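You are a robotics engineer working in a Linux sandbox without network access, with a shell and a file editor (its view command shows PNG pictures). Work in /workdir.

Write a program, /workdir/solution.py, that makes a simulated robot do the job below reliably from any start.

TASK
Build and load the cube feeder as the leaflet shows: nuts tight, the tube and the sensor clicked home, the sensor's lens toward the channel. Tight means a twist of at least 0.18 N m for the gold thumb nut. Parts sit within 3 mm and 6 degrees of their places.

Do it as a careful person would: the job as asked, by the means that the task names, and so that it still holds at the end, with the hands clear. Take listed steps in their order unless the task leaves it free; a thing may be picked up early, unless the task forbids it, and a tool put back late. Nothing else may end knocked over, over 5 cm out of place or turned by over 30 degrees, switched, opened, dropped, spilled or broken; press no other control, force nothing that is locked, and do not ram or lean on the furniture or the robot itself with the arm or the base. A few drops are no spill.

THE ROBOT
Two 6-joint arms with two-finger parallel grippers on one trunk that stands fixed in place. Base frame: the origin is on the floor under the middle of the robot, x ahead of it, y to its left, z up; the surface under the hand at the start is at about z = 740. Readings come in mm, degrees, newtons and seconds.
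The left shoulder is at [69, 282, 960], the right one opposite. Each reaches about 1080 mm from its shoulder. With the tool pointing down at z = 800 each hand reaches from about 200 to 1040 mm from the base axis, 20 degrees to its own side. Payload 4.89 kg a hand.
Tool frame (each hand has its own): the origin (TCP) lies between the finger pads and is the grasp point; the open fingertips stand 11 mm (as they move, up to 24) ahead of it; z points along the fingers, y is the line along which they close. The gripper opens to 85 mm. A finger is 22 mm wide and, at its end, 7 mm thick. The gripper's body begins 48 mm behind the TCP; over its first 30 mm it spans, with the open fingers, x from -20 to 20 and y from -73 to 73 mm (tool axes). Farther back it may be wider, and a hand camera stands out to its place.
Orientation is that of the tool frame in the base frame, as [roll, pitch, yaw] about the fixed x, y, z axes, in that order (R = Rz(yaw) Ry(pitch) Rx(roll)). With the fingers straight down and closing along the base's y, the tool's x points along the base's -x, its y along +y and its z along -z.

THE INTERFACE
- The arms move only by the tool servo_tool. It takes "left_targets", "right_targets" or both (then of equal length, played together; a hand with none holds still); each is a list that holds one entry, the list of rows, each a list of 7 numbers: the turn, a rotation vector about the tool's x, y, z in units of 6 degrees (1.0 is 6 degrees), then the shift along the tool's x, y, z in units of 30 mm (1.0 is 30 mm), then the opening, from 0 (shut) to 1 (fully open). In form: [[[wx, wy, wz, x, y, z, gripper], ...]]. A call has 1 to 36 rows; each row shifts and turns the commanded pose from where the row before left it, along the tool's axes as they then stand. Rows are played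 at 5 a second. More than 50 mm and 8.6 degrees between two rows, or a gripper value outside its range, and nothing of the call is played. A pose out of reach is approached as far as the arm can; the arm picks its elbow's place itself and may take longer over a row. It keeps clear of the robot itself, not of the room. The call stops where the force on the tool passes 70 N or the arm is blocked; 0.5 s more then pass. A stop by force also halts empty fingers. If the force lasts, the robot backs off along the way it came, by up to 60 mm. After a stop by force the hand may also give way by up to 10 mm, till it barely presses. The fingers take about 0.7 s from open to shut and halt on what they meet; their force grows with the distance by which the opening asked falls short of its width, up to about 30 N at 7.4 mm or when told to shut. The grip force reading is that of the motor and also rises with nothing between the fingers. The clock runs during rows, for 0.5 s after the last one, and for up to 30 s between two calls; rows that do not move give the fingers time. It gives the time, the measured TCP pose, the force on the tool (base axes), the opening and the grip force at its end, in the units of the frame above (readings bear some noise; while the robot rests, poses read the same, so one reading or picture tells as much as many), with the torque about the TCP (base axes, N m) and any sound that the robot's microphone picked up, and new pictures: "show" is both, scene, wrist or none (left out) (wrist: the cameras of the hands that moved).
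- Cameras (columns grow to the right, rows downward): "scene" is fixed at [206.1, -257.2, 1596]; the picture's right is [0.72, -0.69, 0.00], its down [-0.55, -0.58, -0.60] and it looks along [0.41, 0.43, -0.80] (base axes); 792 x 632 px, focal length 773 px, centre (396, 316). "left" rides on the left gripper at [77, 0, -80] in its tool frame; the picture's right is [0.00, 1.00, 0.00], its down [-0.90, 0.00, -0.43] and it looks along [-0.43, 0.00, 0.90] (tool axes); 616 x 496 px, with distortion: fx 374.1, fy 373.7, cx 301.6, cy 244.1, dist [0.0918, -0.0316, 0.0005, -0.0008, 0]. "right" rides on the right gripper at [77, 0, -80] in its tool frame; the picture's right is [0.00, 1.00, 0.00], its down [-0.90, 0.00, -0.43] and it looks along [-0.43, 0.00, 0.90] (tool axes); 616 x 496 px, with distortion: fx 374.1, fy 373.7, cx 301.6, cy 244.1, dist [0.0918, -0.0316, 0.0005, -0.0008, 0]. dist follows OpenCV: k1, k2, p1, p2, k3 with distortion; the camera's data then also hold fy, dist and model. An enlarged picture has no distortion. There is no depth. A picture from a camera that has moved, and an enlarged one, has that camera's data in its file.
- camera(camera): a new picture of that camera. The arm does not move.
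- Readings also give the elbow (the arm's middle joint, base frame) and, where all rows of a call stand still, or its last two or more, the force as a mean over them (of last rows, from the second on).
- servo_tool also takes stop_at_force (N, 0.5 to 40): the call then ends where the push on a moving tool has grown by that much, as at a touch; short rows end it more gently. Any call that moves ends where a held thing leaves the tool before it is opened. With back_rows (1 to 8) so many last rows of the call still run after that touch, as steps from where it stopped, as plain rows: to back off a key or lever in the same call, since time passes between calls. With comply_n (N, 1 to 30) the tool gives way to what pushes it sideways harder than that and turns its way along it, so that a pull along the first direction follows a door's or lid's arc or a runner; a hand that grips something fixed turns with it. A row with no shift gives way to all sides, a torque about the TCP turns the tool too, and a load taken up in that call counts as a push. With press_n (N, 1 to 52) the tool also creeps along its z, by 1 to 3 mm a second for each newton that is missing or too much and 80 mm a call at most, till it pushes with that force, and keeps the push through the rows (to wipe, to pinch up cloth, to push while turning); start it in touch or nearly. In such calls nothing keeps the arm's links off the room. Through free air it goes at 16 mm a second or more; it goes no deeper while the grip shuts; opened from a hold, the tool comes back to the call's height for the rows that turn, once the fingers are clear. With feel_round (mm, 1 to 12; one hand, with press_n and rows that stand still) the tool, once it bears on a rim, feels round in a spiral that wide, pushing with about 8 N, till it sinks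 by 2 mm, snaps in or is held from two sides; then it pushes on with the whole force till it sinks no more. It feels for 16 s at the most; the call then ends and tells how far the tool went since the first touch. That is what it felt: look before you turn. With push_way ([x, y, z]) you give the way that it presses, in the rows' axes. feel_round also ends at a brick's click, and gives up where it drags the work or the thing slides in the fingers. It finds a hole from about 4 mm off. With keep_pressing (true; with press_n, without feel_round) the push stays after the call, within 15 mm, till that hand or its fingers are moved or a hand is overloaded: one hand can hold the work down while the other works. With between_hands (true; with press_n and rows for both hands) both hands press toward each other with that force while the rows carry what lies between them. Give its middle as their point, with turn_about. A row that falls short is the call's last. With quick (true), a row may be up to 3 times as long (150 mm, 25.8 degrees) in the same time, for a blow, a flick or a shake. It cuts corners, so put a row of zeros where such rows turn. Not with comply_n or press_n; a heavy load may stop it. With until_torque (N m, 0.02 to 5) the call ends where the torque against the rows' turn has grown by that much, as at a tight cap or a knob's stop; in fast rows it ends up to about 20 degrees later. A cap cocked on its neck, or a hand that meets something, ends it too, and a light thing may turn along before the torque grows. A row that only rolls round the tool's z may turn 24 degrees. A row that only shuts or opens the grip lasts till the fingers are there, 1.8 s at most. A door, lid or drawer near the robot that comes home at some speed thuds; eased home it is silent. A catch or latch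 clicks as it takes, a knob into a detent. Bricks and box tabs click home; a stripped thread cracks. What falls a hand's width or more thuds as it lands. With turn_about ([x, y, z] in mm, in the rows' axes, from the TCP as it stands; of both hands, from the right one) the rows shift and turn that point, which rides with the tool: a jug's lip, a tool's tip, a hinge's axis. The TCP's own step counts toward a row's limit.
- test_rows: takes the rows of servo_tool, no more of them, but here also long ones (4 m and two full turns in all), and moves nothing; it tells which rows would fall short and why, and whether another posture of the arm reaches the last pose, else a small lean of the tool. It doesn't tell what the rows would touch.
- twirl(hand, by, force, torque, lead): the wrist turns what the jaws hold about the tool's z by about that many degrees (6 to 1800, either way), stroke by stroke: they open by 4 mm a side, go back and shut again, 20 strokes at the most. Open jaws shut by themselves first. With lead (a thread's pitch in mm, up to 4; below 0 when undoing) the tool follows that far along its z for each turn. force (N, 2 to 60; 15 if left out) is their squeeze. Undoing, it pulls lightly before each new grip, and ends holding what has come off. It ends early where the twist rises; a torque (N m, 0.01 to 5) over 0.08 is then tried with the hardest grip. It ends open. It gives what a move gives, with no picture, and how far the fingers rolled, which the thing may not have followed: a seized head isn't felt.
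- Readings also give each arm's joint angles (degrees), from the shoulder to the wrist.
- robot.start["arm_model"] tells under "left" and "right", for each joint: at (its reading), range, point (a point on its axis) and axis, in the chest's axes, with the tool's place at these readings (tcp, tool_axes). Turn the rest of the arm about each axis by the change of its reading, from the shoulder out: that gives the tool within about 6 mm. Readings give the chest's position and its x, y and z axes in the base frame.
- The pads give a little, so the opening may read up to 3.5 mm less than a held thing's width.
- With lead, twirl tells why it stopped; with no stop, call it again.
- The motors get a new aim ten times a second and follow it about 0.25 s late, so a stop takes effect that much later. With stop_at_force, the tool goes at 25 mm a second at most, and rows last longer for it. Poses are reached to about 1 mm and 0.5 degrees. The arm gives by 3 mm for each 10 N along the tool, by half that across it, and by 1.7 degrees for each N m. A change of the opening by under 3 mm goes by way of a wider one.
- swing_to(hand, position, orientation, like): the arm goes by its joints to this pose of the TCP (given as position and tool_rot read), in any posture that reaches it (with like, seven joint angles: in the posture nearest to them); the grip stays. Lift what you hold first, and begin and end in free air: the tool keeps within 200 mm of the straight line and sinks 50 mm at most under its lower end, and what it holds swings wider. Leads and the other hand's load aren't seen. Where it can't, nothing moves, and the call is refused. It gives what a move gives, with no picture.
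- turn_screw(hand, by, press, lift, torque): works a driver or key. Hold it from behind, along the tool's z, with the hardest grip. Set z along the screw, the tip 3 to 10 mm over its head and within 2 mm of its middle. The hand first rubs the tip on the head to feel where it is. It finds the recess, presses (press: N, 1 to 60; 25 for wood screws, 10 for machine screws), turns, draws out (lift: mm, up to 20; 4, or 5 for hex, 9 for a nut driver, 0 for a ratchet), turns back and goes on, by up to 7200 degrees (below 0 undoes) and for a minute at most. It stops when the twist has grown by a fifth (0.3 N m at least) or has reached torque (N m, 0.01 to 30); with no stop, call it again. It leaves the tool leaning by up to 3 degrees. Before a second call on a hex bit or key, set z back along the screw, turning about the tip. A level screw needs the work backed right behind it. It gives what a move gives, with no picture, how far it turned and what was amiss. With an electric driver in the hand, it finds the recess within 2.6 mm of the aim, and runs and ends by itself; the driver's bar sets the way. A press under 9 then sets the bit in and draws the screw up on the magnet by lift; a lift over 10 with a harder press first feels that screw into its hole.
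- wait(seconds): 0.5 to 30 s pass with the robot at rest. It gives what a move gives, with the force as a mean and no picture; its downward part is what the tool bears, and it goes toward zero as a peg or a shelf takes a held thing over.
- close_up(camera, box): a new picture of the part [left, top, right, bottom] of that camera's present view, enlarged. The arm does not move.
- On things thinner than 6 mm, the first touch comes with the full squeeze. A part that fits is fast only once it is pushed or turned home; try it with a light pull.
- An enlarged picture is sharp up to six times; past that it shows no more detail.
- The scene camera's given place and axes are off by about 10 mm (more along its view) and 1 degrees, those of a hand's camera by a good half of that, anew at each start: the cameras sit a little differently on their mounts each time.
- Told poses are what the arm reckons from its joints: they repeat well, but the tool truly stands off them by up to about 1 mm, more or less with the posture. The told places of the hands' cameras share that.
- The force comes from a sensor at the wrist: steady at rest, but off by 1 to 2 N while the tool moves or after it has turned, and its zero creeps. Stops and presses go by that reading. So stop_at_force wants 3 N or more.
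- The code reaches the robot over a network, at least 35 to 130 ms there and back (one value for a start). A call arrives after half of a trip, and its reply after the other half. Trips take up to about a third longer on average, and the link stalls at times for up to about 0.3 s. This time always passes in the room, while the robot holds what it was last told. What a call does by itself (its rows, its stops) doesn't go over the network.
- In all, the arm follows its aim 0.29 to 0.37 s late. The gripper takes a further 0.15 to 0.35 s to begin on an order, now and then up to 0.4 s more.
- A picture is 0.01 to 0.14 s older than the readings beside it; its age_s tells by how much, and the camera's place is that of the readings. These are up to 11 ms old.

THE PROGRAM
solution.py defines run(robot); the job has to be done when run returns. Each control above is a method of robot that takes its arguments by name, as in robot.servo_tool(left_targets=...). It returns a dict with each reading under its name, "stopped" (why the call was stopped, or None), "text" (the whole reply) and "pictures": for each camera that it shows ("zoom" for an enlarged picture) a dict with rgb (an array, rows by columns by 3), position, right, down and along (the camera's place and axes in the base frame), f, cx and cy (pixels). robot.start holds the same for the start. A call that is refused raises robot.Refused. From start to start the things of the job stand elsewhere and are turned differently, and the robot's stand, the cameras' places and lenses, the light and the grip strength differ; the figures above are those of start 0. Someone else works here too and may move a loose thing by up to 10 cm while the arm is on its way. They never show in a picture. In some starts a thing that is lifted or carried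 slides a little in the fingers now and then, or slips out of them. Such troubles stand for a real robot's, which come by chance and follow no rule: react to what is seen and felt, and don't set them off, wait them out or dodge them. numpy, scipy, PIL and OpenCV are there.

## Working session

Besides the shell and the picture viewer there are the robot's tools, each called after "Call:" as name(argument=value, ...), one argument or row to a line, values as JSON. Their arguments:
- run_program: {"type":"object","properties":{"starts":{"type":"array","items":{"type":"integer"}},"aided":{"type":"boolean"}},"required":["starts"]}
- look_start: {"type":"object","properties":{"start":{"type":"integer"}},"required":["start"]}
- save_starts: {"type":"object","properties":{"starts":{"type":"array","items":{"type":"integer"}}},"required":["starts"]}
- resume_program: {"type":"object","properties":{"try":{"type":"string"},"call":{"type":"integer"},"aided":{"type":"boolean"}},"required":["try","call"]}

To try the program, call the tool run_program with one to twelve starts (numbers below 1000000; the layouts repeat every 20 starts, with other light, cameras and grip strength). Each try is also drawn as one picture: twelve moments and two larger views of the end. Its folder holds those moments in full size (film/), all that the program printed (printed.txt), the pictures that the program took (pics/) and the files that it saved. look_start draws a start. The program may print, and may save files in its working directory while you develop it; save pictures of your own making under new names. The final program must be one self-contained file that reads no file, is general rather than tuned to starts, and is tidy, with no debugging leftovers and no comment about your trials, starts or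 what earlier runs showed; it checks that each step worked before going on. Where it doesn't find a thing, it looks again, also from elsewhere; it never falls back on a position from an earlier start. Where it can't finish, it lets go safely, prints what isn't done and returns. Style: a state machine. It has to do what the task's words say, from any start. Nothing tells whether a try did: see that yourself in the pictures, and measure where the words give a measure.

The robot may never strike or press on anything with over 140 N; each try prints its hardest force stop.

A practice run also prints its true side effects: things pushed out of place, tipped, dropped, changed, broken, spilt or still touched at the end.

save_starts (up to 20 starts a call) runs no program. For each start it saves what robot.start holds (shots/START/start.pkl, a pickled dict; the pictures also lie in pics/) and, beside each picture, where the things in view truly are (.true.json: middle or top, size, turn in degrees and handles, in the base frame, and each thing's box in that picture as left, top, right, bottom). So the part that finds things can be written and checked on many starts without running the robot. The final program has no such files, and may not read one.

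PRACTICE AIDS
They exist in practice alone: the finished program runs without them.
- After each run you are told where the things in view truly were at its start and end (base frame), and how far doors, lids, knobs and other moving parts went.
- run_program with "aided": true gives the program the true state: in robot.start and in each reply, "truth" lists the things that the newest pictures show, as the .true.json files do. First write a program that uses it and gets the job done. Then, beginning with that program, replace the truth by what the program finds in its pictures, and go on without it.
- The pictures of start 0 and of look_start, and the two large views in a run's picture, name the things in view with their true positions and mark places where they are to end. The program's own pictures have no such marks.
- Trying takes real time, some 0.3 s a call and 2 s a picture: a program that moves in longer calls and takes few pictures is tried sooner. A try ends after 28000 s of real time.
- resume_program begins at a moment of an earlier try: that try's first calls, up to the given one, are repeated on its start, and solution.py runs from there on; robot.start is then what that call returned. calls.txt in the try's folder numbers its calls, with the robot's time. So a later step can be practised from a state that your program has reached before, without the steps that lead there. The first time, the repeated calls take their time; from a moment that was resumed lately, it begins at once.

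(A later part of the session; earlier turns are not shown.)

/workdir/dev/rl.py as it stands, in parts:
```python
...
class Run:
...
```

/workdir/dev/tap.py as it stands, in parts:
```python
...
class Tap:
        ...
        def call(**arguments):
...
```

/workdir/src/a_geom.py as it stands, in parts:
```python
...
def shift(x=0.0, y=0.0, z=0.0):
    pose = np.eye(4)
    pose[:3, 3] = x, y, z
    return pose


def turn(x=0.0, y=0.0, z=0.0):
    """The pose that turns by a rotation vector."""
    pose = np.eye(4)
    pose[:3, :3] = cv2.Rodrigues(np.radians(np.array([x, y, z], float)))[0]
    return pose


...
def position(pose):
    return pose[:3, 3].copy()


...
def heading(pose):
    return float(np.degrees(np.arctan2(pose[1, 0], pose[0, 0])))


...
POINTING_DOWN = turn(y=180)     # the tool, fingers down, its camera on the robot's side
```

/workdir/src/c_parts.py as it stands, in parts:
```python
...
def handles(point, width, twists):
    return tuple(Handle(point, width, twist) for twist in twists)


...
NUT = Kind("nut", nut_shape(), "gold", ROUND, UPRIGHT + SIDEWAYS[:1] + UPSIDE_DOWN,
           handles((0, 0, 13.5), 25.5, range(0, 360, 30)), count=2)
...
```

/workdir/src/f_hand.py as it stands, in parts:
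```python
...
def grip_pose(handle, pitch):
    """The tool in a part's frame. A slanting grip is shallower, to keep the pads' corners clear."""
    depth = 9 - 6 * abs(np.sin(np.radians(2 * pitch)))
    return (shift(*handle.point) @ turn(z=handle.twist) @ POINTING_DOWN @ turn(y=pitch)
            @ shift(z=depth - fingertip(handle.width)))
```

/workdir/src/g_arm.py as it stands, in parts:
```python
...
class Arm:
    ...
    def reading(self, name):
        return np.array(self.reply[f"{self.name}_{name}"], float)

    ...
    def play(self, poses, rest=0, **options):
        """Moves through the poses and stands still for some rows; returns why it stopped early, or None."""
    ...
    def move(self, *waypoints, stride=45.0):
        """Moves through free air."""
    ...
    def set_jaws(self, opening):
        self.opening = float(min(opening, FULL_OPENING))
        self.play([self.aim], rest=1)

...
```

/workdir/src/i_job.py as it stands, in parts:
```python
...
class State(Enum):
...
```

```bash
cd /workdir && cat dev/build.py dev/tap.py dev/rl.py dev/ed.py dev/tr.sh dev/u.py dev/core.py; ls; ls tries 2>/dev/null | tail -30
```

```text
"""build.py [final] | [resume RUN CALL [hookfile]]"""
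import sys,glob,pickle,base64,zlib
src=''.join(open(f).read() for f in sorted(glob.glob('/workdir/src/*.py')))
a=sys.argv[1:]
if a[:1]==['final']:
    src=''.join(l for l in src.splitlines(True) if '#DEV' not in l)
else:
    src+=open('/workdir/dev/tap.py').read()
    if a[:1]==['resume']:
        L=pickle.load(open(f'/workdir/runs/{a[1]}/log.pkl','rb')); n=int(a[2])
        _,st,fr=[s for s in L['states'] if s[0]==n][0]
        last=[c[3] for c in L['calls'] if c[0]<=n and 'left_position' in c[3]][-1]
        last={k:v for k,v in last.items() if k not in('truth','pictures')}
        blob=base64.b64encode(zlib.compress(pickle.dumps(dict(count=n,state=st,frozen=fr,start=L['start'],last=last))))
        src+=f'\nRESUME=pickle.loads(zlib.decompress(base64.b64decode({blob!r})))\n'
        if len(a)>3: src+=open(a[3]).read()
        print('resume at',st)
open('/workdir/solution.py','w').write(src); compile(src,'solution.py','exec'); print(len(src.splitlines()),'lines')


# ================================================================ development harness
import pickle, time, base64, zlib
np.set_printoptions(suppress=True, linewidth=200)
LOG = {"calls": [], "states": []}
RESUME = None
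HOOK = None
SPENT = Counter()


def show(thing):
    return "%s %s yaw %.1f lean %.1f e%.2f c%.2f" % (thing.kind.name, np.round(thing.middle, 1), heading(thing.pose), lean(thing.pose), thing.edges, thing.colour)


KINDS = {k.name: k for k in LOOSE_KINDS + [FEEDER, LEAFLET]}


def freeze(job):
    ids = {}
    def enc(o):
        if isinstance(o, Kind): return ("K", o.name)
        if isinstance(o, Step): return ("S", STEPS.index(o))
        if isinstance(o, Arm): return ("A", o.name)
        if isinstance(o, State): return ("E", o.name)
        if isinstance(o, (Thing, Plan, Bench, Handle)):
            if id(o) not in ids:
                ids[id(o)] = None
                ids[id(o)] = (type(o).__name__, {k: enc(v) for k, v in vars(o).items()})
            return ("O", id(o))
        if isinstance(o, Counter): return ("C", [(enc(k), v) for k, v in o.items()])
        if isinstance(o, list): return ("L", [enc(v) for v in o])
        return ("V", copy.deepcopy(o))
    top = {k: enc(v) for k, v in vars(job).items() if k not in ("robot", "arms")}
    arms = {n: {k: copy.deepcopy(v) for k, v in vars(a).items() if k not in ("robot", "reply", "first_picture")} for n, a in job.arms.items()}
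    return top, arms, ids


def thaw(job, frozen):
    top, arms, ids = frozen
    made = {}
    def dec(e):
        t, v = e
        if t == "K": return KINDS[v]
        if t == "S": return STEPS[v]
        if t == "A": return job.arms[v]
        if t == "E": return State[v]
        if t == "C": return Counter({dec(k): n for k, n in v})
        if t == "L": return [dec(x) for x in v]
        if t == "O":
            if v not in made:
                made[v] = object.__new__(globals()[ids[v][0]])
                vars(made[v]).update({k: dec(x) for k, x in ids[v][1].items()})
            return made[v]
        return copy.deepcopy(v)
    for n, d in arms.items(): vars(job.arms[n]).update(d)
    vars(job).update({k: dec(v) for k, v in top.items()})


def dev_state(job, state):
    n = job.robot.count
    LOG["states"].append((n, state.name, freeze(job)))
    print("== %s @%d %s" % (state.name, n, job.steps[0].kind.name if job.steps else ""))


def dev_resume(job, state):
    if RESUME is None: return state
    thaw(job, RESUME["frozen"])
    return (HOOK(job) if HOOK else None) or State[RESUME["state"]]


def slim(reply):
    out = dict(reply)
    out["pictures"] = {k: {a: (b.shape if a == "rgb" else b) for a, b in p.items()} for k, p in (reply.get("pictures") or {}).items()}
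    return out


class Tap:
    def __init__(self, robot):
        self._robot, self.Refused, self.start, self.count = robot, robot.Refused, dict(robot.start), 0
        if RESUME:
            self.count = RESUME["count"]
            self.start = {**RESUME["start"], **RESUME["last"], **robot.start}
            self.start["pictures"] = {k: {**p, "rgb": np.zeros(p["rgb"], np.uint8)} for k, p in RESUME["start"]["pictures"].items()}
        LOG["start"] = slim(self.start)

    def __getattr__(self, name):
        def call(**arguments):
            t0 = time.time()
            reply = getattr(self._robot, name)(**arguments)
            SPENT[name] += time.time() - t0
            self.count += 1
            LOG["calls"].append((self.count, name, arguments, slim(reply)))
            if "left_position" in reply:
                h = arguments.get("hand") or ("left" if "left_targets" in arguments else "right")
                rows = arguments.get(h + "_targets", [[]])[0]
                extra = [l for l in reply["text"].split("\n") if not l.startswith(("left_", "right_", "chest", "time_s", "left joints", "right joints"))]
                print("  #%d %s %s n%d %s t%.0f p%s r%s f%s tz%.2f w%.1f g%.0f %s" % (self.count, name[:5], h[0], len(rows), {k: v for k, v in arguments.items() if "targets" not in k and k not in ("push_way", "hand")} or "", reply["time_s"], reply[h + "_position"], reply[h + "_tool_rot"], reply[h + "_force"], reply[h + "_ft_torque"][2], reply[h + "_width"], reply[h + "_finger_force"], " | ".join(extra)))
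            return reply
        return call


_run = run


def run(robot):
    import io, contextlib, traceback
    text, t0 = io.StringIO(), time.time()
    tap = Tap(robot)
    try:
        with contextlib.redirect_stdout(text):
            _run(tap)
    except Exception:
        text.write(traceback.format_exc())
    finally:
        pickle.dump(LOG, open("log.pkl", "wb"))
        open("trace.txt", "w").write(text.getvalue())
    lines = text.getvalue().split("\n")
    print("done", sum(l.startswith("done") for l in lines), "real %.0f s" % (time.time() - t0), {k: round(v) for k, v in SPENT.items()})
    print("\n".join([l for l in lines if l and not l.startswith((" ", "==", "done", "leaflet"))][-12:]))
from core import *
exec(open('/workdir/dev/tap.py').read())
class Run:
    def __init__(s,name):
        s.dir=glob.glob(f'/workdir/runs/{name}')[0]; s.L=pickle.load(open(s.dir+'/log.pkl','rb')); s.name=os.path.basename(s.dir)
        s.calls={c[0]:c for c in s.L['calls']}
    def job(s,n):
        """the job as of the last state entered before call n, with the readings before call n"""
        class R: Refused=KeyError
        R.start=dict(s.L['start']); R.start['pictures']={k:{**p,'rgb':np.zeros(p['rgb'],np.uint8)} for k,p in R.start['pictures'].items()}
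        j=Job(R); st=[x for x in s.L['states'] if x[0]<n][-1]; thaw(j,st[2]); j.state=st[1]
        last=[c[3] for c in s.L['calls'] if c[0]<n and 'left_position' in c[3]]
        for a in j.arms.values(): a.reply=last[-1] if last else R.start
        return j
    def picture(s,n):
        k,p=next(iter(s.calls[n][3]['pictures'].items()))
        files=sorted((f for f in glob.glob(s.dir+'/pics/*.png')),key=lambda f:int(os.path.basename(f).split('_')[0]))
        order=[m for m,c in s.calls.items() if c[3]['pictures']]
        f=files[len(files)-len(order)+order.index(n)]
        return {**p,'rgb':np.array(Image.open(f))[...,:3]}
    def view(s,n):
        j=s.job(n); p=s.picture(n); a=j.arms[s.calls[n][2]['camera']]
        return j,a.view_of(p,told_pose(p))
    def pics(s,state=None):
        out=[]
        for n,c in s.calls.items():
            if c[1] in('camera','close_up'):
                st=[x for x in s.L['states'] if x[0]<n][-1]
                if state is None or st[1] in state.split(): out.append(n)
        return out
def sub(f,a,b):
    s=open('/workdir/src/'+f).read(); assert s.count(a)>=1,(f,a); open('/workdir/src/'+f,'w').write(s.replace(a,b,1))
def span(f,a,z,b):
    s=open('/workdir/src/'+f).read(); i=s.index(a); j=s.index(z,i) if z else len(s); open('/workdir/src/'+f,'w').write(s[:i]+b+s[j:])
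#!/bin/bash
# tr.sh RUN FROMCALL TOCALL
awk -v a=$2 -v b=$3 '/^  #[0-9]+/{n=substr($1,2)+0} /^== /{n=substr($3,2)+0} n>=a&&n<=b' /workdir/runs/$1/trace.txt | sed -E "s/\{'by[^}]*\}//; s/the twist at the wrist rose to the torque asked for/TQ/; s/stopped in row ([0-9]+) \([a-z]+ hand\): the (.{22}).*/stop \1 \2/; s/\{'stop[^}]*\}//; s/fingers rolled/roll/; s/ servo//; s/, / /g; s/^ +//" | cut -c1-170
import pickle,numpy as np,glob,json,cv2
from PIL import Image
from scipy.spatial.transform import Rotation as Ro
np.set_printoptions(suppress=True,precision=3,linewidth=200)
def load(n,s='*'):
    return pickle.load(open(sorted(glob.glob(f'/workdir/runs/{n:03d}_start{s}/log.pkl'))[0],'rb'))
def mosaic(ims,cols,name,scale=1.):
    h=max(i.shape[0] for i in ims);w=max(i.shape[1] for i in ims)
    rows=(len(ims)+cols-1)//cols
    M=np.zeros((rows*h,cols*w,3),np.uint8)
    for k,i in enumerate(ims):
        if i.ndim==2: i=np.dstack([i]*3)
        M[k//cols*h:k//cols*h+i.shape[0],k%cols*w:k%cols*w+i.shape[1]]=i
    if scale!=1: M=cv2.resize(M,None,fx=scale,fy=scale,interpolation=cv2.INTER_AREA if scale<1 else cv2.INTER_CUBIC)
    Image.fromarray(M).save('/workdir/pics/'+name+'.png')
from u import *
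import os
for f in sorted(glob.glob('/workdir/src/*.py')):
    exec(compile(open(f).read(),f,'exec'))
def mkview(p,mount=np.eye(4),tint=None):
    told=shift(*p['position']); told[:3,:3]=Rotation.from_matrix(np.column_stack([p['right'],p['down'],p['along']])).as_matrix()
    rgb=np.asarray(p['rgb'],np.float32)
    if tint is None: tint=np.median(rgb[:300].reshape(-1,3),0)
    v=View(rgb,np.array([p['f'],p.get('fy') or p['f']]),np.array([p['cx'],p['cy']])-.5,None if p.get('dist') is None else np.array(p['dist'],float),told@mount,tint.astype(np.float32))
    v.told=told
    if 'tool' in p:
        t,R=p['tool']; T=shift(*t); T[:3,:3]=R; v.tool=T
        v=v.behind([(finger_shape(round(p['width'])),T)])
    return v
def draw(view,items,up=1,text=''):
    im=cv2.resize(np.clip(view.rgb,0,255).astype(np.uint8),None,fx=up,fy=up,interpolation=cv2.INTER_CUBIC)
    for shape,pose in items:
        rows,px,n=view.edge_points(shape,inverse(view.pose)@pose)
        if not len(px): continue
        off,con=view.find_edges(px,n,2)
        for p,o,c in zip(px,off,con):
            q=((p+.5)*up-.5)
            cv2.circle(im,(int(q[0]*16),int(q[1]*16)),22,(0,255,0) if abs(o)<1.5 and c>EDGE_CONTRAST else (255,0,255),-1,cv2.LINE_AA,4)
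    if text: cv2.putText(im,text,(3,20),0,.7,(255,255,0),2)
    return im
dev
pics
runs
shots
solution.py
src
src_v1
start0
```

```bash
cd /workdir && ls runs; bash dev/tr.sh 012_start6 122 142; grep -h "left the tool" runs/01[12]*/trace.txt | cut -c1-260
```

```text
002_start0
003_start0
004_start0
005_start0
006_start0
007_start1
007_start10
007_start2
007_start3
007_start4
007_start5
007_start6
007_start7
007_start8
007_start9
008_start0
008_start11
008_start12
008_start13
008_start14
008_start15
008_start16
008_start17
008_start18
008_start19
009_start0
009_start2
009_start7
010_start0
011_start0
011_start1
011_start2
011_start3
012_start10
012_start11
012_start4
012_start5
012_start6
012_start7
012_start8
012_start9
#122 l n3  t233 p[548.3 55.7 806.4] r[180.0 0.0 -177.5] f[-0.8 -2.6 0.9] tz0.06 w42.4 g0 
#123 l n9  t235 p[548.3 55.6 768.2] r[180.0 0.0 -178.0] f[0.1 -0.1 -0.3] tz0.00 w42.4 g0 
track nut [548.1  55.3 747.1] yaw 2.3 lean 0.0 e0.96 c0.64 [-0.04  0.14  0.  ]
#125 l n1  t237 p[548.3 55.6 768.2] r[180.0 0.0 -178.0] f[0.0 0.5 -0.2] tz0.00 w25.2 g26 
#126 l n6  t239 p[548.2 55.5 793.3] r[180.0 0.0 -178.0] f[0.1 0.1 -0.6] tz-0.02 w25.2 g26 
== CARRY @126 nut
held nut [548.   55.2 772.2] yaw 2.7 lean 0.0 e1.00 c0.96 [ 0.01 -0.33  0.  ] [ 0.   0.  -0.4]
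#128 l n10  t242 p[589.1 59.7 847.6] r[179.8 -0.1 149.9] f[-0.6 -0.8 -0.4] tz0.00 w25.2 g25 
== ALIGN @128 nut
held nut [588.6  59.7 826.7] yaw -29.1 lean 0.2 e0.96 c0.91 [ 0.14  0.02 -0.28] [-0.   0.  -0.3]
base feeder [644.9  60.7 771.8] yaw -89.7 lean 0.0 e0.82 c0.82 [ 0.4   1.39 -0.2 ]
#131 l n4  t245 p[589.6 60.1 836.3] r[-180.0 0.1 150.2] f[-0.3 -1.2 0.1] tz0.02 w25.2 g26 
== INSERT @131 nut
#132 l n12  t247 p[589.0 60.5 827.5] r[-180.0 0.1 150.2] f[-0.1 -0.1 -0.4] tz-0.01 w25.2 g25 stop 8 force on the tool chan
height 6.25 [ 0.01 -0.37  6.25]
== TIGHTEN @132 nut
#133 l n15  t251 p[588.8 60.5 827.2] r[180.0 0.1 30.3] f[-0.8 -2.4 -2.5] tz0.07 w25.2 g26 
#134 l n1  t252 p[589.0 60.4 827.5] r[-180.0 0.1 30.2] f[-1.0 -2.8 0.0] tz0.04 w33.3 g0 
#135 l n3  t254 p[589.0 60.4 827.4] r[-180.0 0.1 30.2] f[-0.9 -2.5 0.1] tz0.04 w33.3 g0 
#136 twirl l n0  t318 p[588.7 60.5 826.4] r[179.6 0.3 10.5] f[-0.7 -2.6 -0.1] tz0.03 w38.5 g0 roll: 920.0 | strokes: 6
#137 twirl l n0  t381 p[589.2 60.3 824.5] r[-179.6 0.7 11.0] f[-1.2 -2.7 -0.2] tz0.05 w38.0 g0 roll: 900.0 | strokes: 6
#138 twirl l n0  t456 p[589.3 61.2 827.0] r[179.6 -0.6 -126.3] f[0.4 2.8 -0.7] tz-0.06 w38.5 g0 roll: 476.0 | strokes: 8
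#139 twirl l n0  t494 p[589.7 60.2 831.6] r[179.6 -0.9 -166.1] f[0.4 1.9 -0.5] tz-0.04 w0.0 g21 roll: 69.0 | strokes: 4 | stopped: the grip shut on nothing
TIGHTEN: the nut didn't come tight
== RECOVER @139 nut
#140 l n6  t496 p[590.7 60.4 886.8] r[179.7 -0.9 -166.1] f[0.2 1.6 -1.0] tz-0.04 w32.8 g0 
== VERIFY @140 nut
#141 l n6  t498 p[599.3 63.0 913.6] r[179.8 9.8 -166.1] f[0.3 1.6 -0.7] tz-0.10 w85.3 g0 
base feeder [644.9  60.5 771.9] yaw -89.7 lean 0.0 e0.90 c0.84 [ 0.02 -0.2   0.06]
verify nut [588.8  60.3 800.1] yaw -149.9 lean 0.1 e0.96 c0.84 [-0.03 -0.14 -0.32] [-0.   0.1 -0.3] [1.38 1.36 0.68]
VERIFY: the nut is not home
  #70 servo l n22 {'stop_at_force': 5.0} t126 p[695.3, 234.2, 833.9] r[180.0, -0.4, -150.5] f[0.1, -0.1, 0.0] tz0.00 w0.0 g24 stopped in row 11 (left hand): the held thing left the tool; the commanded pose is now the measured one
  #88 servo r n28  t170 p[616.0, 142.0, 866.1] r[-179.9, 0.2, -78.4] f[1.1, -0.3, 0.1] tz-0.05 w0.0 g23 heard: thud | stopped in row 11 (right hand): the held thing left the tool; the commanded pose is now the measured one
  #67 servo l n35  t126 p[713.1, 142.4, 877.7] r[179.9, -0.2, 173.0] f[2.4, -3.0, -5.0] tz0.00 w0.0 g20 stopped in row 19 (left hand): the held thing left the tool; the commanded pose is now the measured one
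  #92 servo l n23  t172 p[741.3, 188.5, 878.2] r[179.7, 0.2, 156.5] f[1.5, -1.8, -2.4] tz-0.01 w0.0 g22 stopped in row 10 (left hand): the held thing left the tool; the commanded pose is now the measured one
  #167 servo r n15  t304 p[535.1, -204.5, 849.9] r[-179.9, 0.2, 164.3] f[-1.1, -0.3, 1.3] tz-0.01 w0.0 g23 stopped in row 7 (right hand): the held thing left the tool; the commanded pose is now the measured one
  #228 servo l n18  t852 p[746.7, 4.8, 871.9] r[-179.8, 0.2, 149.4] f[0.5, -0.5, -1.7] tz0.01 w0.0 g20 stopped in row 17 (left hand): the held thing left the tool; the commanded pose is now the measured one
  #152 servo r n16  t452 p[753.8, 51.8, 849.2] r[-179.5, -0.1, -151.1] f[-1.5, 0.5, -1.6] tz0.00 w0.0 g29 stopped in row 15 (right hand): the held thing left the tool; the commanded pose is now the measured one
```

```bash
cd /workdir && grep -h "twirl" runs/012_start{4,7,10}/trace.txt | sed -E "s/\{'by[^}]*\}//" | cut -c1-260 | head -70
```

```text
  #140 twirl r n0  t318 p[689.6, 61.1, 826.1] r[-179.3, -0.2, 60.4] f[-6.4, -0.5, 11.0] tz-0.14 w38.1 g0 fingers rolled: 930.0 | strokes: 6
  #141 twirl r n0  t382 p[689.1, 60.7, 824.4] r[179.8, -0.4, 60.7] f[-6.0, -0.6, 11.4] tz-0.14 w38.1 g0 fingers rolled: 900.0 | strokes: 6
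  #142 twirl r n0  t419 p[689.1, 60.4, 824.3] r[179.9, 0.4, -130.5] f[1.0, 0.3, -2.4] tz0.01 w38.1 g0 fingers rolled: 230.0 | strokes: 4 | stopped: the twist at the wrist rose to the torque asked for
  #143 twirl r n0  t432 p[689.2, 60.5, 824.9] r[179.8, 0.4, -138.5] f[0.3, 0.5, -1.7] tz0.01 w38.1 g0 fingers rolled: 0.0 | strokes: 2 | stopped: the twist at the wrist rose to the torque asked for
  #165 twirl r n0  t530 p[800.8, 59.8, 824.7] r[-179.4, 0.4, 50.5] f[-5.5, -0.3, 11.5] tz-0.14 w38.1 g0 fingers rolled: 940.0 | strokes: 6
  #166 twirl r n0  t595 p[801.1, 60.4, 822.1] r[-179.4, 0.0, 50.1] f[-5.1, -0.4, 11.6] tz-0.15 w38.1 g0 fingers rolled: 900.0 | strokes: 6
  #167 twirl r n0  t631 p[801.1, 60.5, 821.9] r[179.5, 0.0, -127.4] f[1.7, -0.6, -2.6] tz0.02 w38.1 g0 fingers rolled: 225.0 | strokes: 4 | stopped: the twist at the wrist rose to the torque asked for
  #168 twirl r n0  t644 p[801.2, 60.6, 822.1] r[179.7, 0.0, -129.7] f[1.2, -0.2, -2.6] tz0.02 w38.1 g0 fingers rolled: 0.0 | strokes: 2 | stopped: the twist at the wrist rose to the torque asked for
  #187 twirl r n0  t402 p[639.0, 10.1, 825.8] r[179.9, -0.5, 50.7] f[5.5, -2.4, -9.6] tz-0.03 w38.4 g0 fingers rolled: 940.0 | strokes: 6
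  #188 twirl r n0  t466 p[638.8, 10.1, 823.2] r[179.4, -0.5, 50.6] f[5.8, -2.2, -10.0] tz0.00 w39.1 g0 fingers rolled: 900.0 | strokes: 6
  #189 twirl r n0  t529 p[638.8, 10.0, 822.0] r[-179.9, -0.7, -40.3] f[-2.7, 0.9, 5.2] tz0.01 w38.1 g0 fingers rolled: 474.0 | strokes: 7 | stopped: the twist at the wrist rose to the torque asked for
  #190 twirl r n0  t568 p[639.1, 10.0, 821.2] r[-179.7, 0.4, -162.2] f[0.7, -0.1, -1.1] tz-0.02 w38.1 g0 fingers rolled: 301.0 | strokes: 5 | stopped: the twist at the wrist rose to the torque asked for
  #191 twirl r n0  t597 p[638.8, 10.1, 820.4] r[-179.7, 0.7, -163.1] f[1.3, -0.7, -1.2] tz-0.02 w38.1 g0 fingers rolled: 161.0 | strokes: 4 | stopped: the twist at the wrist rose to the torque asked for
  #192 twirl r n0  t625 p[638.7, 10.1, 820.2] r[-179.7, 0.6, -163.1] f[0.7, -0.6, -1.2] tz-0.02 w38.1 g0 fingers rolled: 180.0 | strokes: 4 | stopped: the twist at the wrist rose to the torque asked for
  #193 twirl r n0  t702 p[638.4, 10.1, 817.0] r[-179.8, 0.9, 166.1] f[2.3, -0.9, -3.5] tz-0.01 w37.5 g0 fingers rolled: 557.0 | strokes: 9
  #194 twirl r n0  t778 p[637.8, 10.3, 817.9] r[179.1, 0.8, 111.4] f[4.2, -1.8, -7.3] tz-0.02 w37.5 g0 fingers rolled: 585.0 | strokes: 9
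  #210 twirl r n0  t816 p[639.2, 10.3, 821.9] r[180.0, 0.1, 80.9] f[4.9, -2.0, -8.7] tz-0.03 w38.1 g0 fingers rolled: 8.0 | strokes: 2 | stopped: the twist at the wrist rose to the torque asked for
  #163 twirl r n0  t375 p[689.3, 59.7, 825.7] r[-179.8, -0.6, 52.2] f[3.9, -4.2, 3.4] tz-0.18 w37.9 g0 fingers rolled: 940.0 | strokes: 6
  #164 twirl r n0  t441 p[689.6, 59.6, 825.0] r[-179.7, -0.6, 53.1] f[4.0, -4.1, 4.1] tz-0.19 w37.9 g0 fingers rolled: 900.0 | strokes: 6
  #165 twirl r n0  t514 p[689.3, 59.8, 824.6] r[-179.6, -0.2, -55.5] f[-1.5, 2.1, -1.3] tz0.08 w37.9 g0 fingers rolled: 441.0 | strokes: 8 | stopped: the twist at the wrist rose to the torque asked for
  #166 twirl r n0  t592 p[689.4, 59.6, 826.5] r[179.8, 1.0, -175.3] f[0.8, -1.0, 0.6] tz-0.05 w37.9 g0 fingers rolled: 629.0 | strokes: 10 | stopped: the twist at the wrist rose to the torque asked for
  #167 twirl r n0  t623 p[689.3, 59.7, 826.8] r[-179.7, 1.0, -146.0] f[0.3, -0.3, 0.1] tz-0.02 w37.9 g0 fingers rolled: 205.0 | strokes: 4 | stopped: the twist at the wrist rose to the torque asked for
  #168 twirl r n0  t653 p[689.2, 59.7, 828.2] r[-179.9, 1.1, -147.5] f[0.0, -0.2, 0.2] tz-0.01 w37.9 g0 fingers rolled: 174.0 | strokes: 4 | stopped: the twist at the wrist rose to the torque asked for
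  #169 twirl r n0  t685 p[688.9, 59.6, 828.4] r[179.2, 0.5, 151.3] f[1.7, -2.2, 2.0] tz-0.09 w38.4 g0 fingers rolled: 238.0 | strokes: 4 | stopped: the twist at the wrist rose to the torque asked for
  #170 twirl r n0  t728 p[689.2, 59.6, 828.4] r[179.5, 1.0, 152.5] f[1.7, -1.7, 2.0] tz-0.07 w37.9 g0 fingers rolled: 353.0 | strokes: 5 | stopped: the twist at the wrist rose to the torque asked for
```

```bash
cd /workdir/dev && python - <<'E'
from rl import *
r=Run('012_start6')
for n in (130,137,142,143):
    t=r.calls[n][3].get('truth')
    print(n,r.calls[n][1],[x for x in (t or []) if 'nut' in str(x)][:2])
print(r.calls[137][3]['text'])
E
ls /workdir/runs/012_start6; cat /workdir/runs/012_start6/calls.txt | sed -n 130,140p | cut -c1-200
```

```text
130 camera [{'name': 'gold thumb nut', 'centre': [589.0, 59.0, 827.0], 'size': [26.0, 26.0, 15.0], 'yaw': -96.0, 'tilt': 0, 'foot_top_z': [820.0, 835.0]}, {'name': 'gold thumb nut', 'centre': [588.0, -167.0, 747.0], 'size': [26.0, 26.0, 15.0], 'yaw': -109.0, 'tilt': 0, 'foot_top_z': [740.0, 755.0]}]
137 twirl [{'name': 'gold thumb nut', 'centre': [589.0, 60.0, 801.0], 'size': [26.0, 26.0, 15.0], 'yaw': 119.0, 'tilt': 0, 'foot_top_z': [794.0, 809.0]}, {'name': 'gold thumb nut', 'centre': [588.0, -167.0, 747.0], 'size': [26.0, 26.0, 15.0], 'yaw': -109.0, 'tilt': 0, 'foot_top_z': [740.0, 755.0]}]
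142 camera [{'name': 'gold thumb nut', 'centre': [589.0, 60.0, 800.0], 'size': [26.0, 26.0, 15.0], 'yaw': -151.0, 'tilt': 0, 'foot_top_z': [793.0, 808.0]}, {'name': 'gold thumb nut', 'centre': [588.0, -167.0, 747.0], 'size': [26.0, 26.0, 15.0], 'yaw': -109.0, 'tilt': 0, 'foot_top_z': [740.0, 755.0]}]
143 close_up [{'name': 'gold thumb nut', 'centre': [589.0, 60.0, 800.0], 'size': [26.0, 26.0, 15.0], 'yaw': -151.0, 'tilt': 0, 'foot_top_z': [793.0, 808.0]}, {'name': 'gold thumb nut', 'centre': [588.0, -167.0, 747.0], 'size': [26.0, 26.0, 15.0], 'yaw': -109.0, 'tilt': 0, 'foot_top_z': [740.0, 755.0]}]
time_s: 381.3
left_position: [589.2, 60.3, 824.5]
left_tool_rot: [-179.6, 0.7, 11.0]
left_force: [-1.2, -2.7, -0.2]
left_mean force: [-1.24, -2.76, -0.34]
left_ft_torque: [0.28, -0.19, 0.05]
left_width: 38.0
left_finger_force: 0.1
left_joint angles: [22.1, 32.4, 0.0, 97.4, 129.0, 89.9, -146.9]
left_elbow: [267.9, 328.1, 1319.0]
right_position: [481.2, -480.2, 1059.8]
right_tool_rot: [-179.8, 0.0, -179.8]
right_force: [-0.3, -0.1, -0.6]
right_mean force: [-0.19, -0.08, -0.65]
right_ft_torque: [0.01, -0.05, -0.01]
right_width: 85.3
right_finger_force: 0.0
right_joint angles: [-26.4, -11.0, 0.0, 112.1, 101.2, 90.2, -26.5]
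right_elbow: [-10.1, -378.2, 1377.2]
chest position: [0.1, -0.0, 960.1]
chest axes: [[1.0, 0.0, 0.0], [0.0, 1.0, 0.0], [0.0, 0.0, 1.0]]
fingers rolled: 900.0
strokes: 6
calls.txt
film
film.png
log.pkl
pics
printed.txt
solution.py
trace.txt
130 242.9 s camera
131 244.6 s servo_tool
132 246.8 s servo_tool
133 250.6 s servo_tool
134 252.1 s servo_tool
135 253.5 s servo_tool
136 317.9 s twirl
137 381.3 s twirl
138 455.5 s twirl
139 493.9 s twirl
140 495.9 s servo_tool
```

```bash
cd /workdir && sed -i 's/_,st,fr=\[s for s in L\[.states.\] if s\[0\]==n\]\[0\]/_,st,fr=([s for s in L["states"] if s[0]==n] or [s for s in L["states"] if s[0]<n][::-1])[0]/' dev/build.py && grep -n "st,fr" dev/build.py && cat > dev/h1.py <<'E'
def HOOK(job):
    arm = job.arm; arm.aim = arm.pose; arm.opening = 38
    def truth(tag):
        print("T", tag, [(t['centre'], t['yaw']) for t in arm.reply.get('truth', []) if 'nut' in t['name']][:1], arm.reading("ft_torque")[2], arm.reading("tool_rot")[2], arm.reply.get("fingers rolled"))
    job.robot.camera(camera=arm.name)
    arm.call("wait", seconds=0.5); truth("start")
    arm.call("twirl", hand=arm.name, by=1800, lead=1); truth("twirl none")
    arm.move(shift(*position(job.seat)) @ turn(z=20) @ grip_pose(NUT.handles[0], 0)); truth("moved")
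    arm.set_jaws(0); truth("shut")
    for i in range(14):
        arm.play([arm.aim, arm.aim @ turn(z=3)], rest=2); truth("step")
        if i % 4 == 3:
            arm.set_jaws(34); truth("open"); arm.set_jaws(0); truth("shut")
    arm.set_jaws(34); truth("open")
    return State.DONE
E
python dev/build.py resume 012_start6 137 dev/h1.py
```

```text
11:        _,st,fr=([s for s in L["states"] if s[0]==n] or [s for s in L["states"] if s[0]<n][::-1])[0]
14:        blob=base64.b64encode(zlib.compress(pickle.dumps(dict(count=n,state=st,frozen=fr,start=L['start'],last=last))))
resume at TIGHTEN
1739 lines
```

Call:
resume_program(
  try="012_start6",
  call=137,
  aided=true,
)

```text
start 6: the program ran to its end; ended at 460 s after 26 calls; force stops 0; side effects: none; picture: runs/013_start6/film.png
truly, at the start (base frame, mm): blue pusher middle [663.0, 315.0, 765.0], turned 89.0 degrees; orange bridge middle [470.0, 183.0, 751.0], turned 5.0 degrees; purple cube middle [678.0, -273.0, 752.0], turned 153.0 degrees; white cube middle [616.0, -262.0, 752.0], turned 78.0 degrees; pink cube middle [764.0, -61.0, 752.0], turned 178.0 degrees; steel weight middle [792.0, 87.0, 762.0], turned 12.0 degrees; gold thumb nut middle [548.0, 55.0, 747.0], turned -64.0 degrees; gold thumb nut middle [588.0, -167.0, 747.0], turned -109.0 degrees; magazine tube middle [716.0, -154.0, 771.0], turned 38.0 degrees; green sensor middle [609.0, 275.0, 762.0], turned 125.0 degrees; sensor stand middle [615.0, 405.0, 748.0], turned -90.0 degrees; feeder leaflet middle [926.0, 94.0, 873.0], turned -91.0 degrees
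truly, at the end (base frame, mm): blue pusher middle [646.0, 112.0, 783.0], turned -90.0 degrees; orange bridge middle [645.0, 60.0, 796.0], turned -90.0 degrees; purple cube middle [678.0, -273.0, 752.0], turned 153.0 degrees; white cube middle [616.0, -262.0, 752.0], turned 78.0 degrees; pink cube middle [764.0, -61.0, 752.0], turned 178.0 degrees; steel weight middle [792.0, 87.0, 762.0], turned 12.0 degrees; gold thumb nut middle [589.0, 60.0, 800.0], turned -134.0 degrees; gold thumb nut middle [588.0, -167.0, 747.0], turned -109.0 degrees; magazine tube middle [716.0, -154.0, 771.0], turned 38.0 degrees; green sensor middle [693.0, -15.0, 772.0], turned -90.0 degrees; feeder leaflet middle [926.0, 94.0, 873.0], turned -91.0 degrees; sensor stand middle [615.0, 405.0, 748.0], turned -90.0 degrees
done 0 real 96 s {'camera': 1, 'wait': 1, 'twirl': 50, 'servo_tool': 44}
T step [([589.0, 60.0, 800.0], -132.0)] 0.08 176.6 None
T open [([589.0, 60.0, 800.0], -132.0)] -0.05 176.6 None
T shut [([589.0, 60.0, 800.0], -132.0)] 0.04 176.8 None
T step [([589.0, 60.0, 800.0], -133.0)] 0.05 173.3 None
T step [([589.0, 60.0, 800.0], -134.0)] 0.05 170.4 None
T step [([589.0, 60.0, 800.0], -134.0)] 0.02 167.4 None
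T step [([589.0, 60.0, 800.0], -134.0)] -0.01 164.3 None
T open [([589.0, 60.0, 800.0], -134.0)] -0.01 164.3 None
T shut [([589.0, 60.0, 800.0], -134.0)] -0.04 164.3 None
T step [([589.0, 60.0, 800.0], -134.0)] -0.06 161.0 None
T step [([589.0, 60.0, 800.0], -134.0)] -0.06 158.4 None
T open [([589.0, 60.0, 800.0], -134.0)] 0.0 158.4 None
```

```bash
cd /workdir; cut -c1-200 runs/013_start6/trace.txt | sed -E 's/\[\(\[589.0, 60.0, /[/' | paste - - | cut -c1-260
```

```text
  #139 wait r n0 {'seconds': 0.5} t382 p[481.1, -480.1, 1059.6] r[-179.8, 0.0, -179.8] f[-0.4, -0.2, -0.7] tz0.00 w85.3 g0 	T start [801.0], 119.0)] 0.06 11.0 None
  #140 twirl l n0 {'by': 1800, 'lead': 1} t427 p[588.9, 60.7, 824.4] r[179.9, -0.1, -140.4] f[0.8, 2.4, -1.0] tz-0.05 w38.0 g0 fingers rolled: 267.0 | strokes: 5 | stopped: it turns too hard, or the s	T twirl none [800.0], -122.0)] -0.05 -140.4 267.0
  #141 servo l n5  t429 p[589.0, 60.4, 821.4] r[179.9, -0.1, -159.9] f[0.4, 1.6, -0.7] tz-0.04 w38.0 g0 	T moved [800.0], -122.0)] -0.04 -159.9 None
  #142 servo l n1  t430 p[589.0, 60.5, 821.4] r[179.9, -0.2, -159.9] f[0.8, 2.1, -0.7] tz-0.07 w25.2 g26 	T shut [800.0], -122.0)] -0.07 -159.9 None
  #143 servo l n3  t432 p[589.1, 60.5, 821.5] r[179.8, -0.2, -162.9] f[1.8, 1.8, -0.5] tz-0.07 w25.2 g26 	T step [800.0], -122.0)] -0.07 -162.9 None
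  #144 servo l n3  t433 p[589.2, 60.5, 821.5] r[179.8, -0.2, -165.7] f[1.6, 1.1, -0.6] tz0.00 w24.7 g25 	T step [800.0], -122.0)] 0.0 -165.7 None
  #145 servo l n3  t434 p[589.2, 60.5, 821.5] r[179.9, -0.2, -168.7] f[-0.7, 1.0, 2.1] tz0.01 w24.7 g26 	T step [800.0], -123.0)] 0.01 -168.7 None
  #146 servo l n3  t436 p[589.2, 60.5, 821.5] r[179.8, -0.2, -171.7] f[0.6, 1.2, 0.8] tz0.08 w24.7 g26 	T step [800.0], -125.0)] 0.08 -171.7 None
  #147 servo l n1  t438 p[589.2, 60.5, 821.5] r[179.8, -0.2, -171.7] f[0.1, 1.5, -0.4] tz-0.02 w34.1 g0 	T open [800.0], -125.0)] -0.02 -171.7 None
  #148 servo l n1  t439 p[589.2, 60.5, 821.6] r[179.8, -0.2, -171.6] f[0.2, 1.5, -0.5] tz0.04 w24.7 g26 	T shut [800.0], -125.0)] 0.04 -171.6 None
  #149 servo l n3  t440 p[589.2, 60.6, 821.6] r[-179.9, -0.1, -174.5] f[1.6, 0.6, -0.7] tz0.16 w24.7 g26 	T step [800.0], -126.0)] 0.16 -174.5 None
  #150 servo l n3  t442 p[589.3, 60.5, 821.6] r[-180.0, -0.1, -177.7] f[0.7, 1.2, -0.6] tz0.12 w25.2 g26 	T step [800.0], -129.0)] 0.12 -177.7 None
  #151 servo l n3  t443 p[589.4, 60.5, 821.7] r[-180.0, -0.1, 179.4] f[-0.1, 0.8, 2.1] tz0.10 w25.2 g26 	T step [800.0], -131.0)] 0.1 179.4 None
  #152 servo l n3  t444 p[589.5, 60.4, 821.7] r[179.9, -0.1, 176.6] f[1.1, 0.5, -0.6] tz0.08 w25.2 g26 	T step [800.0], -132.0)] 0.08 176.6 None
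  #153 servo l n1  t446 p[589.5, 60.4, 821.7] r[179.9, -0.1, 176.6] f[0.5, 1.0, -0.6] tz-0.05 w34.3 g0 	T open [800.0], -132.0)] -0.05 176.6 None
  #154 servo l n1  t448 p[589.5, 60.4, 821.8] r[179.9, -0.1, 176.8] f[-0.7, 1.1, 3.5] tz0.04 w25.2 g26 	T shut [800.0], -132.0)] 0.04 176.8 None
  #155 servo l n3  t449 p[589.6, 60.3, 821.9] r[179.9, -0.1, 173.3] f[-0.4, 0.8, 4.6] tz0.05 w25.2 g26 	T step [800.0], -133.0)] 0.05 173.3 None
  #156 servo l n3  t450 p[589.4, 60.2, 821.8] r[179.8, 0.0, 170.4] f[0.7, 2.1, 5.4] tz0.05 w25.5 g25 	T step [800.0], -134.0)] 0.05 170.4 None
  #157 servo l n3  t452 p[589.5, 60.2, 821.7] r[179.8, 0.0, 167.4] f[1.7, 0.7, -0.5] tz0.02 w25.5 g26 	T step [800.0], -134.0)] 0.02 167.4 None
  #158 servo l n3  t453 p[589.6, 60.1, 821.8] r[179.7, 0.0, 164.3] f[1.3, 0.4, -0.5] tz-0.01 w25.5 g26 	T step [800.0], -134.0)] -0.01 164.3 None
  #159 servo l n1  t454 p[588.9, 59.8, 821.3] r[179.8, 0.0, 164.3] f[0.3, 0.6, -0.3] tz-0.01 w33.5 g0 	T open [800.0], -134.0)] -0.01 164.3 None
  #160 servo l n1  t456 p[589.0, 60.3, 821.5] r[179.7, 0.0, 164.3] f[-0.1, 0.9, -0.6] tz-0.04 w25.5 g26 	T shut [800.0], -134.0)] -0.04 164.3 None
  #161 servo l n3  t457 p[589.1, 60.2, 821.5] r[179.7, 0.0, 161.0] f[0.1, 0.5, 1.5] tz-0.06 w25.5 g26 	T step [800.0], -134.0)] -0.06 161.0 None
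  #162 servo l n3  t458 p[589.2, 60.2, 821.6] r[179.7, 0.0, 158.4] f[1.6, 0.3, -0.4] tz-0.06 w25.2 g26 	T step [800.0], -134.0)] -0.06 158.4 None
  #163 servo l n1  t460 p[589.2, 60.2, 821.5] r[179.7, 0.0, 158.4] f[0.1, 0.8, -0.5] tz0.00 w34.3 g0 	T open [800.0], -134.0)] 0.0 158.4 None
```

```bash
cd /workdir && grep "#140" runs/013_start6/trace.txt | cut -c150-400; cat > dev/h1.py <<'E'
def HOOK(job):
    arm = job.arm; arm.aim = arm.pose; arm.opening = 38
    def truth(tag):
        print(" T", tag, [(t['centre'][2], t['yaw']) for t in arm.reply.get('truth', []) if 'nut' in t['name']][:1], arm.reading("ft_torque")[2], arm.reading("tool_rot")[2], arm.reading("position")[2], arm.reply.get("fingers rolled"), arm.reply.get("strokes"), arm.reply["stopped"])
    job.robot.camera(camera=arm.name)
    for tq in (0.1, 0.1, 0.14, 0.14, 0.18, 0.18, 0.2, 0.22, 0.22, 0.25, 0.25, 0.28):
        arm.call("twirl", hand=arm.name, by=400, lead=1, torque=tq); truth(tq)
        arm.move(shift(*position(job.seat)) @ turn(z=heading(arm.pose @ POINTING_DOWN)) @ grip_pose(NUT.handles[0], 0))
    return State.DONE
E
python dev/build.py resume 012_start6 137 dev/h1.py
```

```text
| strokes: 5 | stopped: it turns too hard, or the strokes slip, at about 0.33 N m
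resume at TIGHTEN
1733 lines
```

Call:
resume_program(
  try="012_start6",
  call=137,
  aided=true,
)

```text
start 6: the program ran to its end; ended at 664 s after 25 calls; force stops 0; side effects: none; picture: runs/014_start6/film.png
truly, at the start (base frame, mm): blue pusher middle [663.0, 315.0, 765.0], turned 89.0 degrees; orange bridge middle [470.0, 183.0, 751.0], turned 5.0 degrees; purple cube middle [678.0, -273.0, 752.0], turned 153.0 degrees; white cube middle [616.0, -262.0, 752.0], turned 78.0 degrees; pink cube middle [764.0, -61.0, 752.0], turned 178.0 degrees; steel weight middle [792.0, 87.0, 762.0], turned 12.0 degrees; gold thumb nut middle [548.0, 55.0, 747.0], turned -64.0 degrees; gold thumb nut middle [588.0, -167.0, 747.0], turned -109.0 degrees; magazine tube middle [716.0, -154.0, 771.0], turned 38.0 degrees; green sensor middle [609.0, 275.0, 762.0], turned 125.0 degrees; sensor stand middle [615.0, 405.0, 748.0], turned -90.0 degrees; feeder leaflet middle [926.0, 94.0, 873.0], turned -91.0 degrees
truly, at the end (base frame, mm): blue pusher middle [646.0, 112.0, 783.0], turned -90.0 degrees; orange bridge middle [645.0, 60.0, 796.0], turned -89.0 degrees; purple cube middle [678.0, -273.0, 752.0], turned 153.0 degrees; white cube middle [616.0, -262.0, 752.0], turned 78.0 degrees; pink cube middle [764.0, -61.0, 752.0], turned 178.0 degrees; steel weight middle [792.0, 87.0, 762.0], turned 12.0 degrees; gold thumb nut middle [589.0, 60.0, 800.0], turned -158.0 degrees; gold thumb nut middle [588.0, -167.0, 747.0], turned -109.0 degrees; magazine tube middle [716.0, -154.0, 771.0], turned 38.0 degrees; green sensor middle [693.0, -15.0, 772.0], turned -90.0 degrees; feeder leaflet middle [926.0, 94.0, 873.0], turned -91.0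 degrees; sensor stand middle [615.0, 405.0, 748.0], turned -90.0 degrees
done 0 real 279 s {'camera': 1, 'twirl': 266, 'servo_tool': 13}
```

```bash
cd /workdir; grep "^ T" runs/014_start6/trace.txt
```

```text
 T 0.1 [(800.0, -115.0)] -0.04 -158.4 824.6 225.0 4 the twist at the wrist rose to the torque asked for
 T 0.1 [(800.0, -115.0)] -0.03 -159.4 821.5 0.0 2 the twist at the wrist rose to the torque asked for
 T 0.14 [(800.0, -115.0)] -0.05 -160.3 821.5 0.0 2 the twist at the wrist rose to the torque asked for
 T 0.14 [(800.0, -116.0)] -0.05 -160.8 821.5 0.0 2 the twist at the wrist rose to the torque asked for
 T 0.18 [(800.0, -118.0)] -0.04 -163.5 821.5 0.0 2 the twist at the wrist rose to the torque asked for
 T 0.18 [(800.0, -121.0)] -0.05 -166.7 821.5 0.0 2 the twist at the wrist rose to the torque asked for
 T 0.2 [(800.0, -125.0)] -0.03 -170.2 821.7 0.0 2 the twist at the wrist rose to the torque asked for
 T 0.22 [(800.0, -129.0)] -0.05 -174.4 822.1 0.0 2 the twist at the wrist rose to the torque asked for
 T 0.22 [(800.0, -132.0)] -0.03 -178.0 821.8 0.0 2 the twist at the wrist rose to the torque asked for
 T 0.25 [(800.0, -154.0)] -0.06 -137.1 826.6 297.0 9 None
 T 0.25 [(800.0, -154.0)] -0.04 -142.4 821.9 0.0 2 the twist at the wrist rose to the torque asked for
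 T 0.28 [(800.0, -158.0)] -0.03 -175.6 822.4 390.0 6 the twist at the wrist rose to the torque asked for
```

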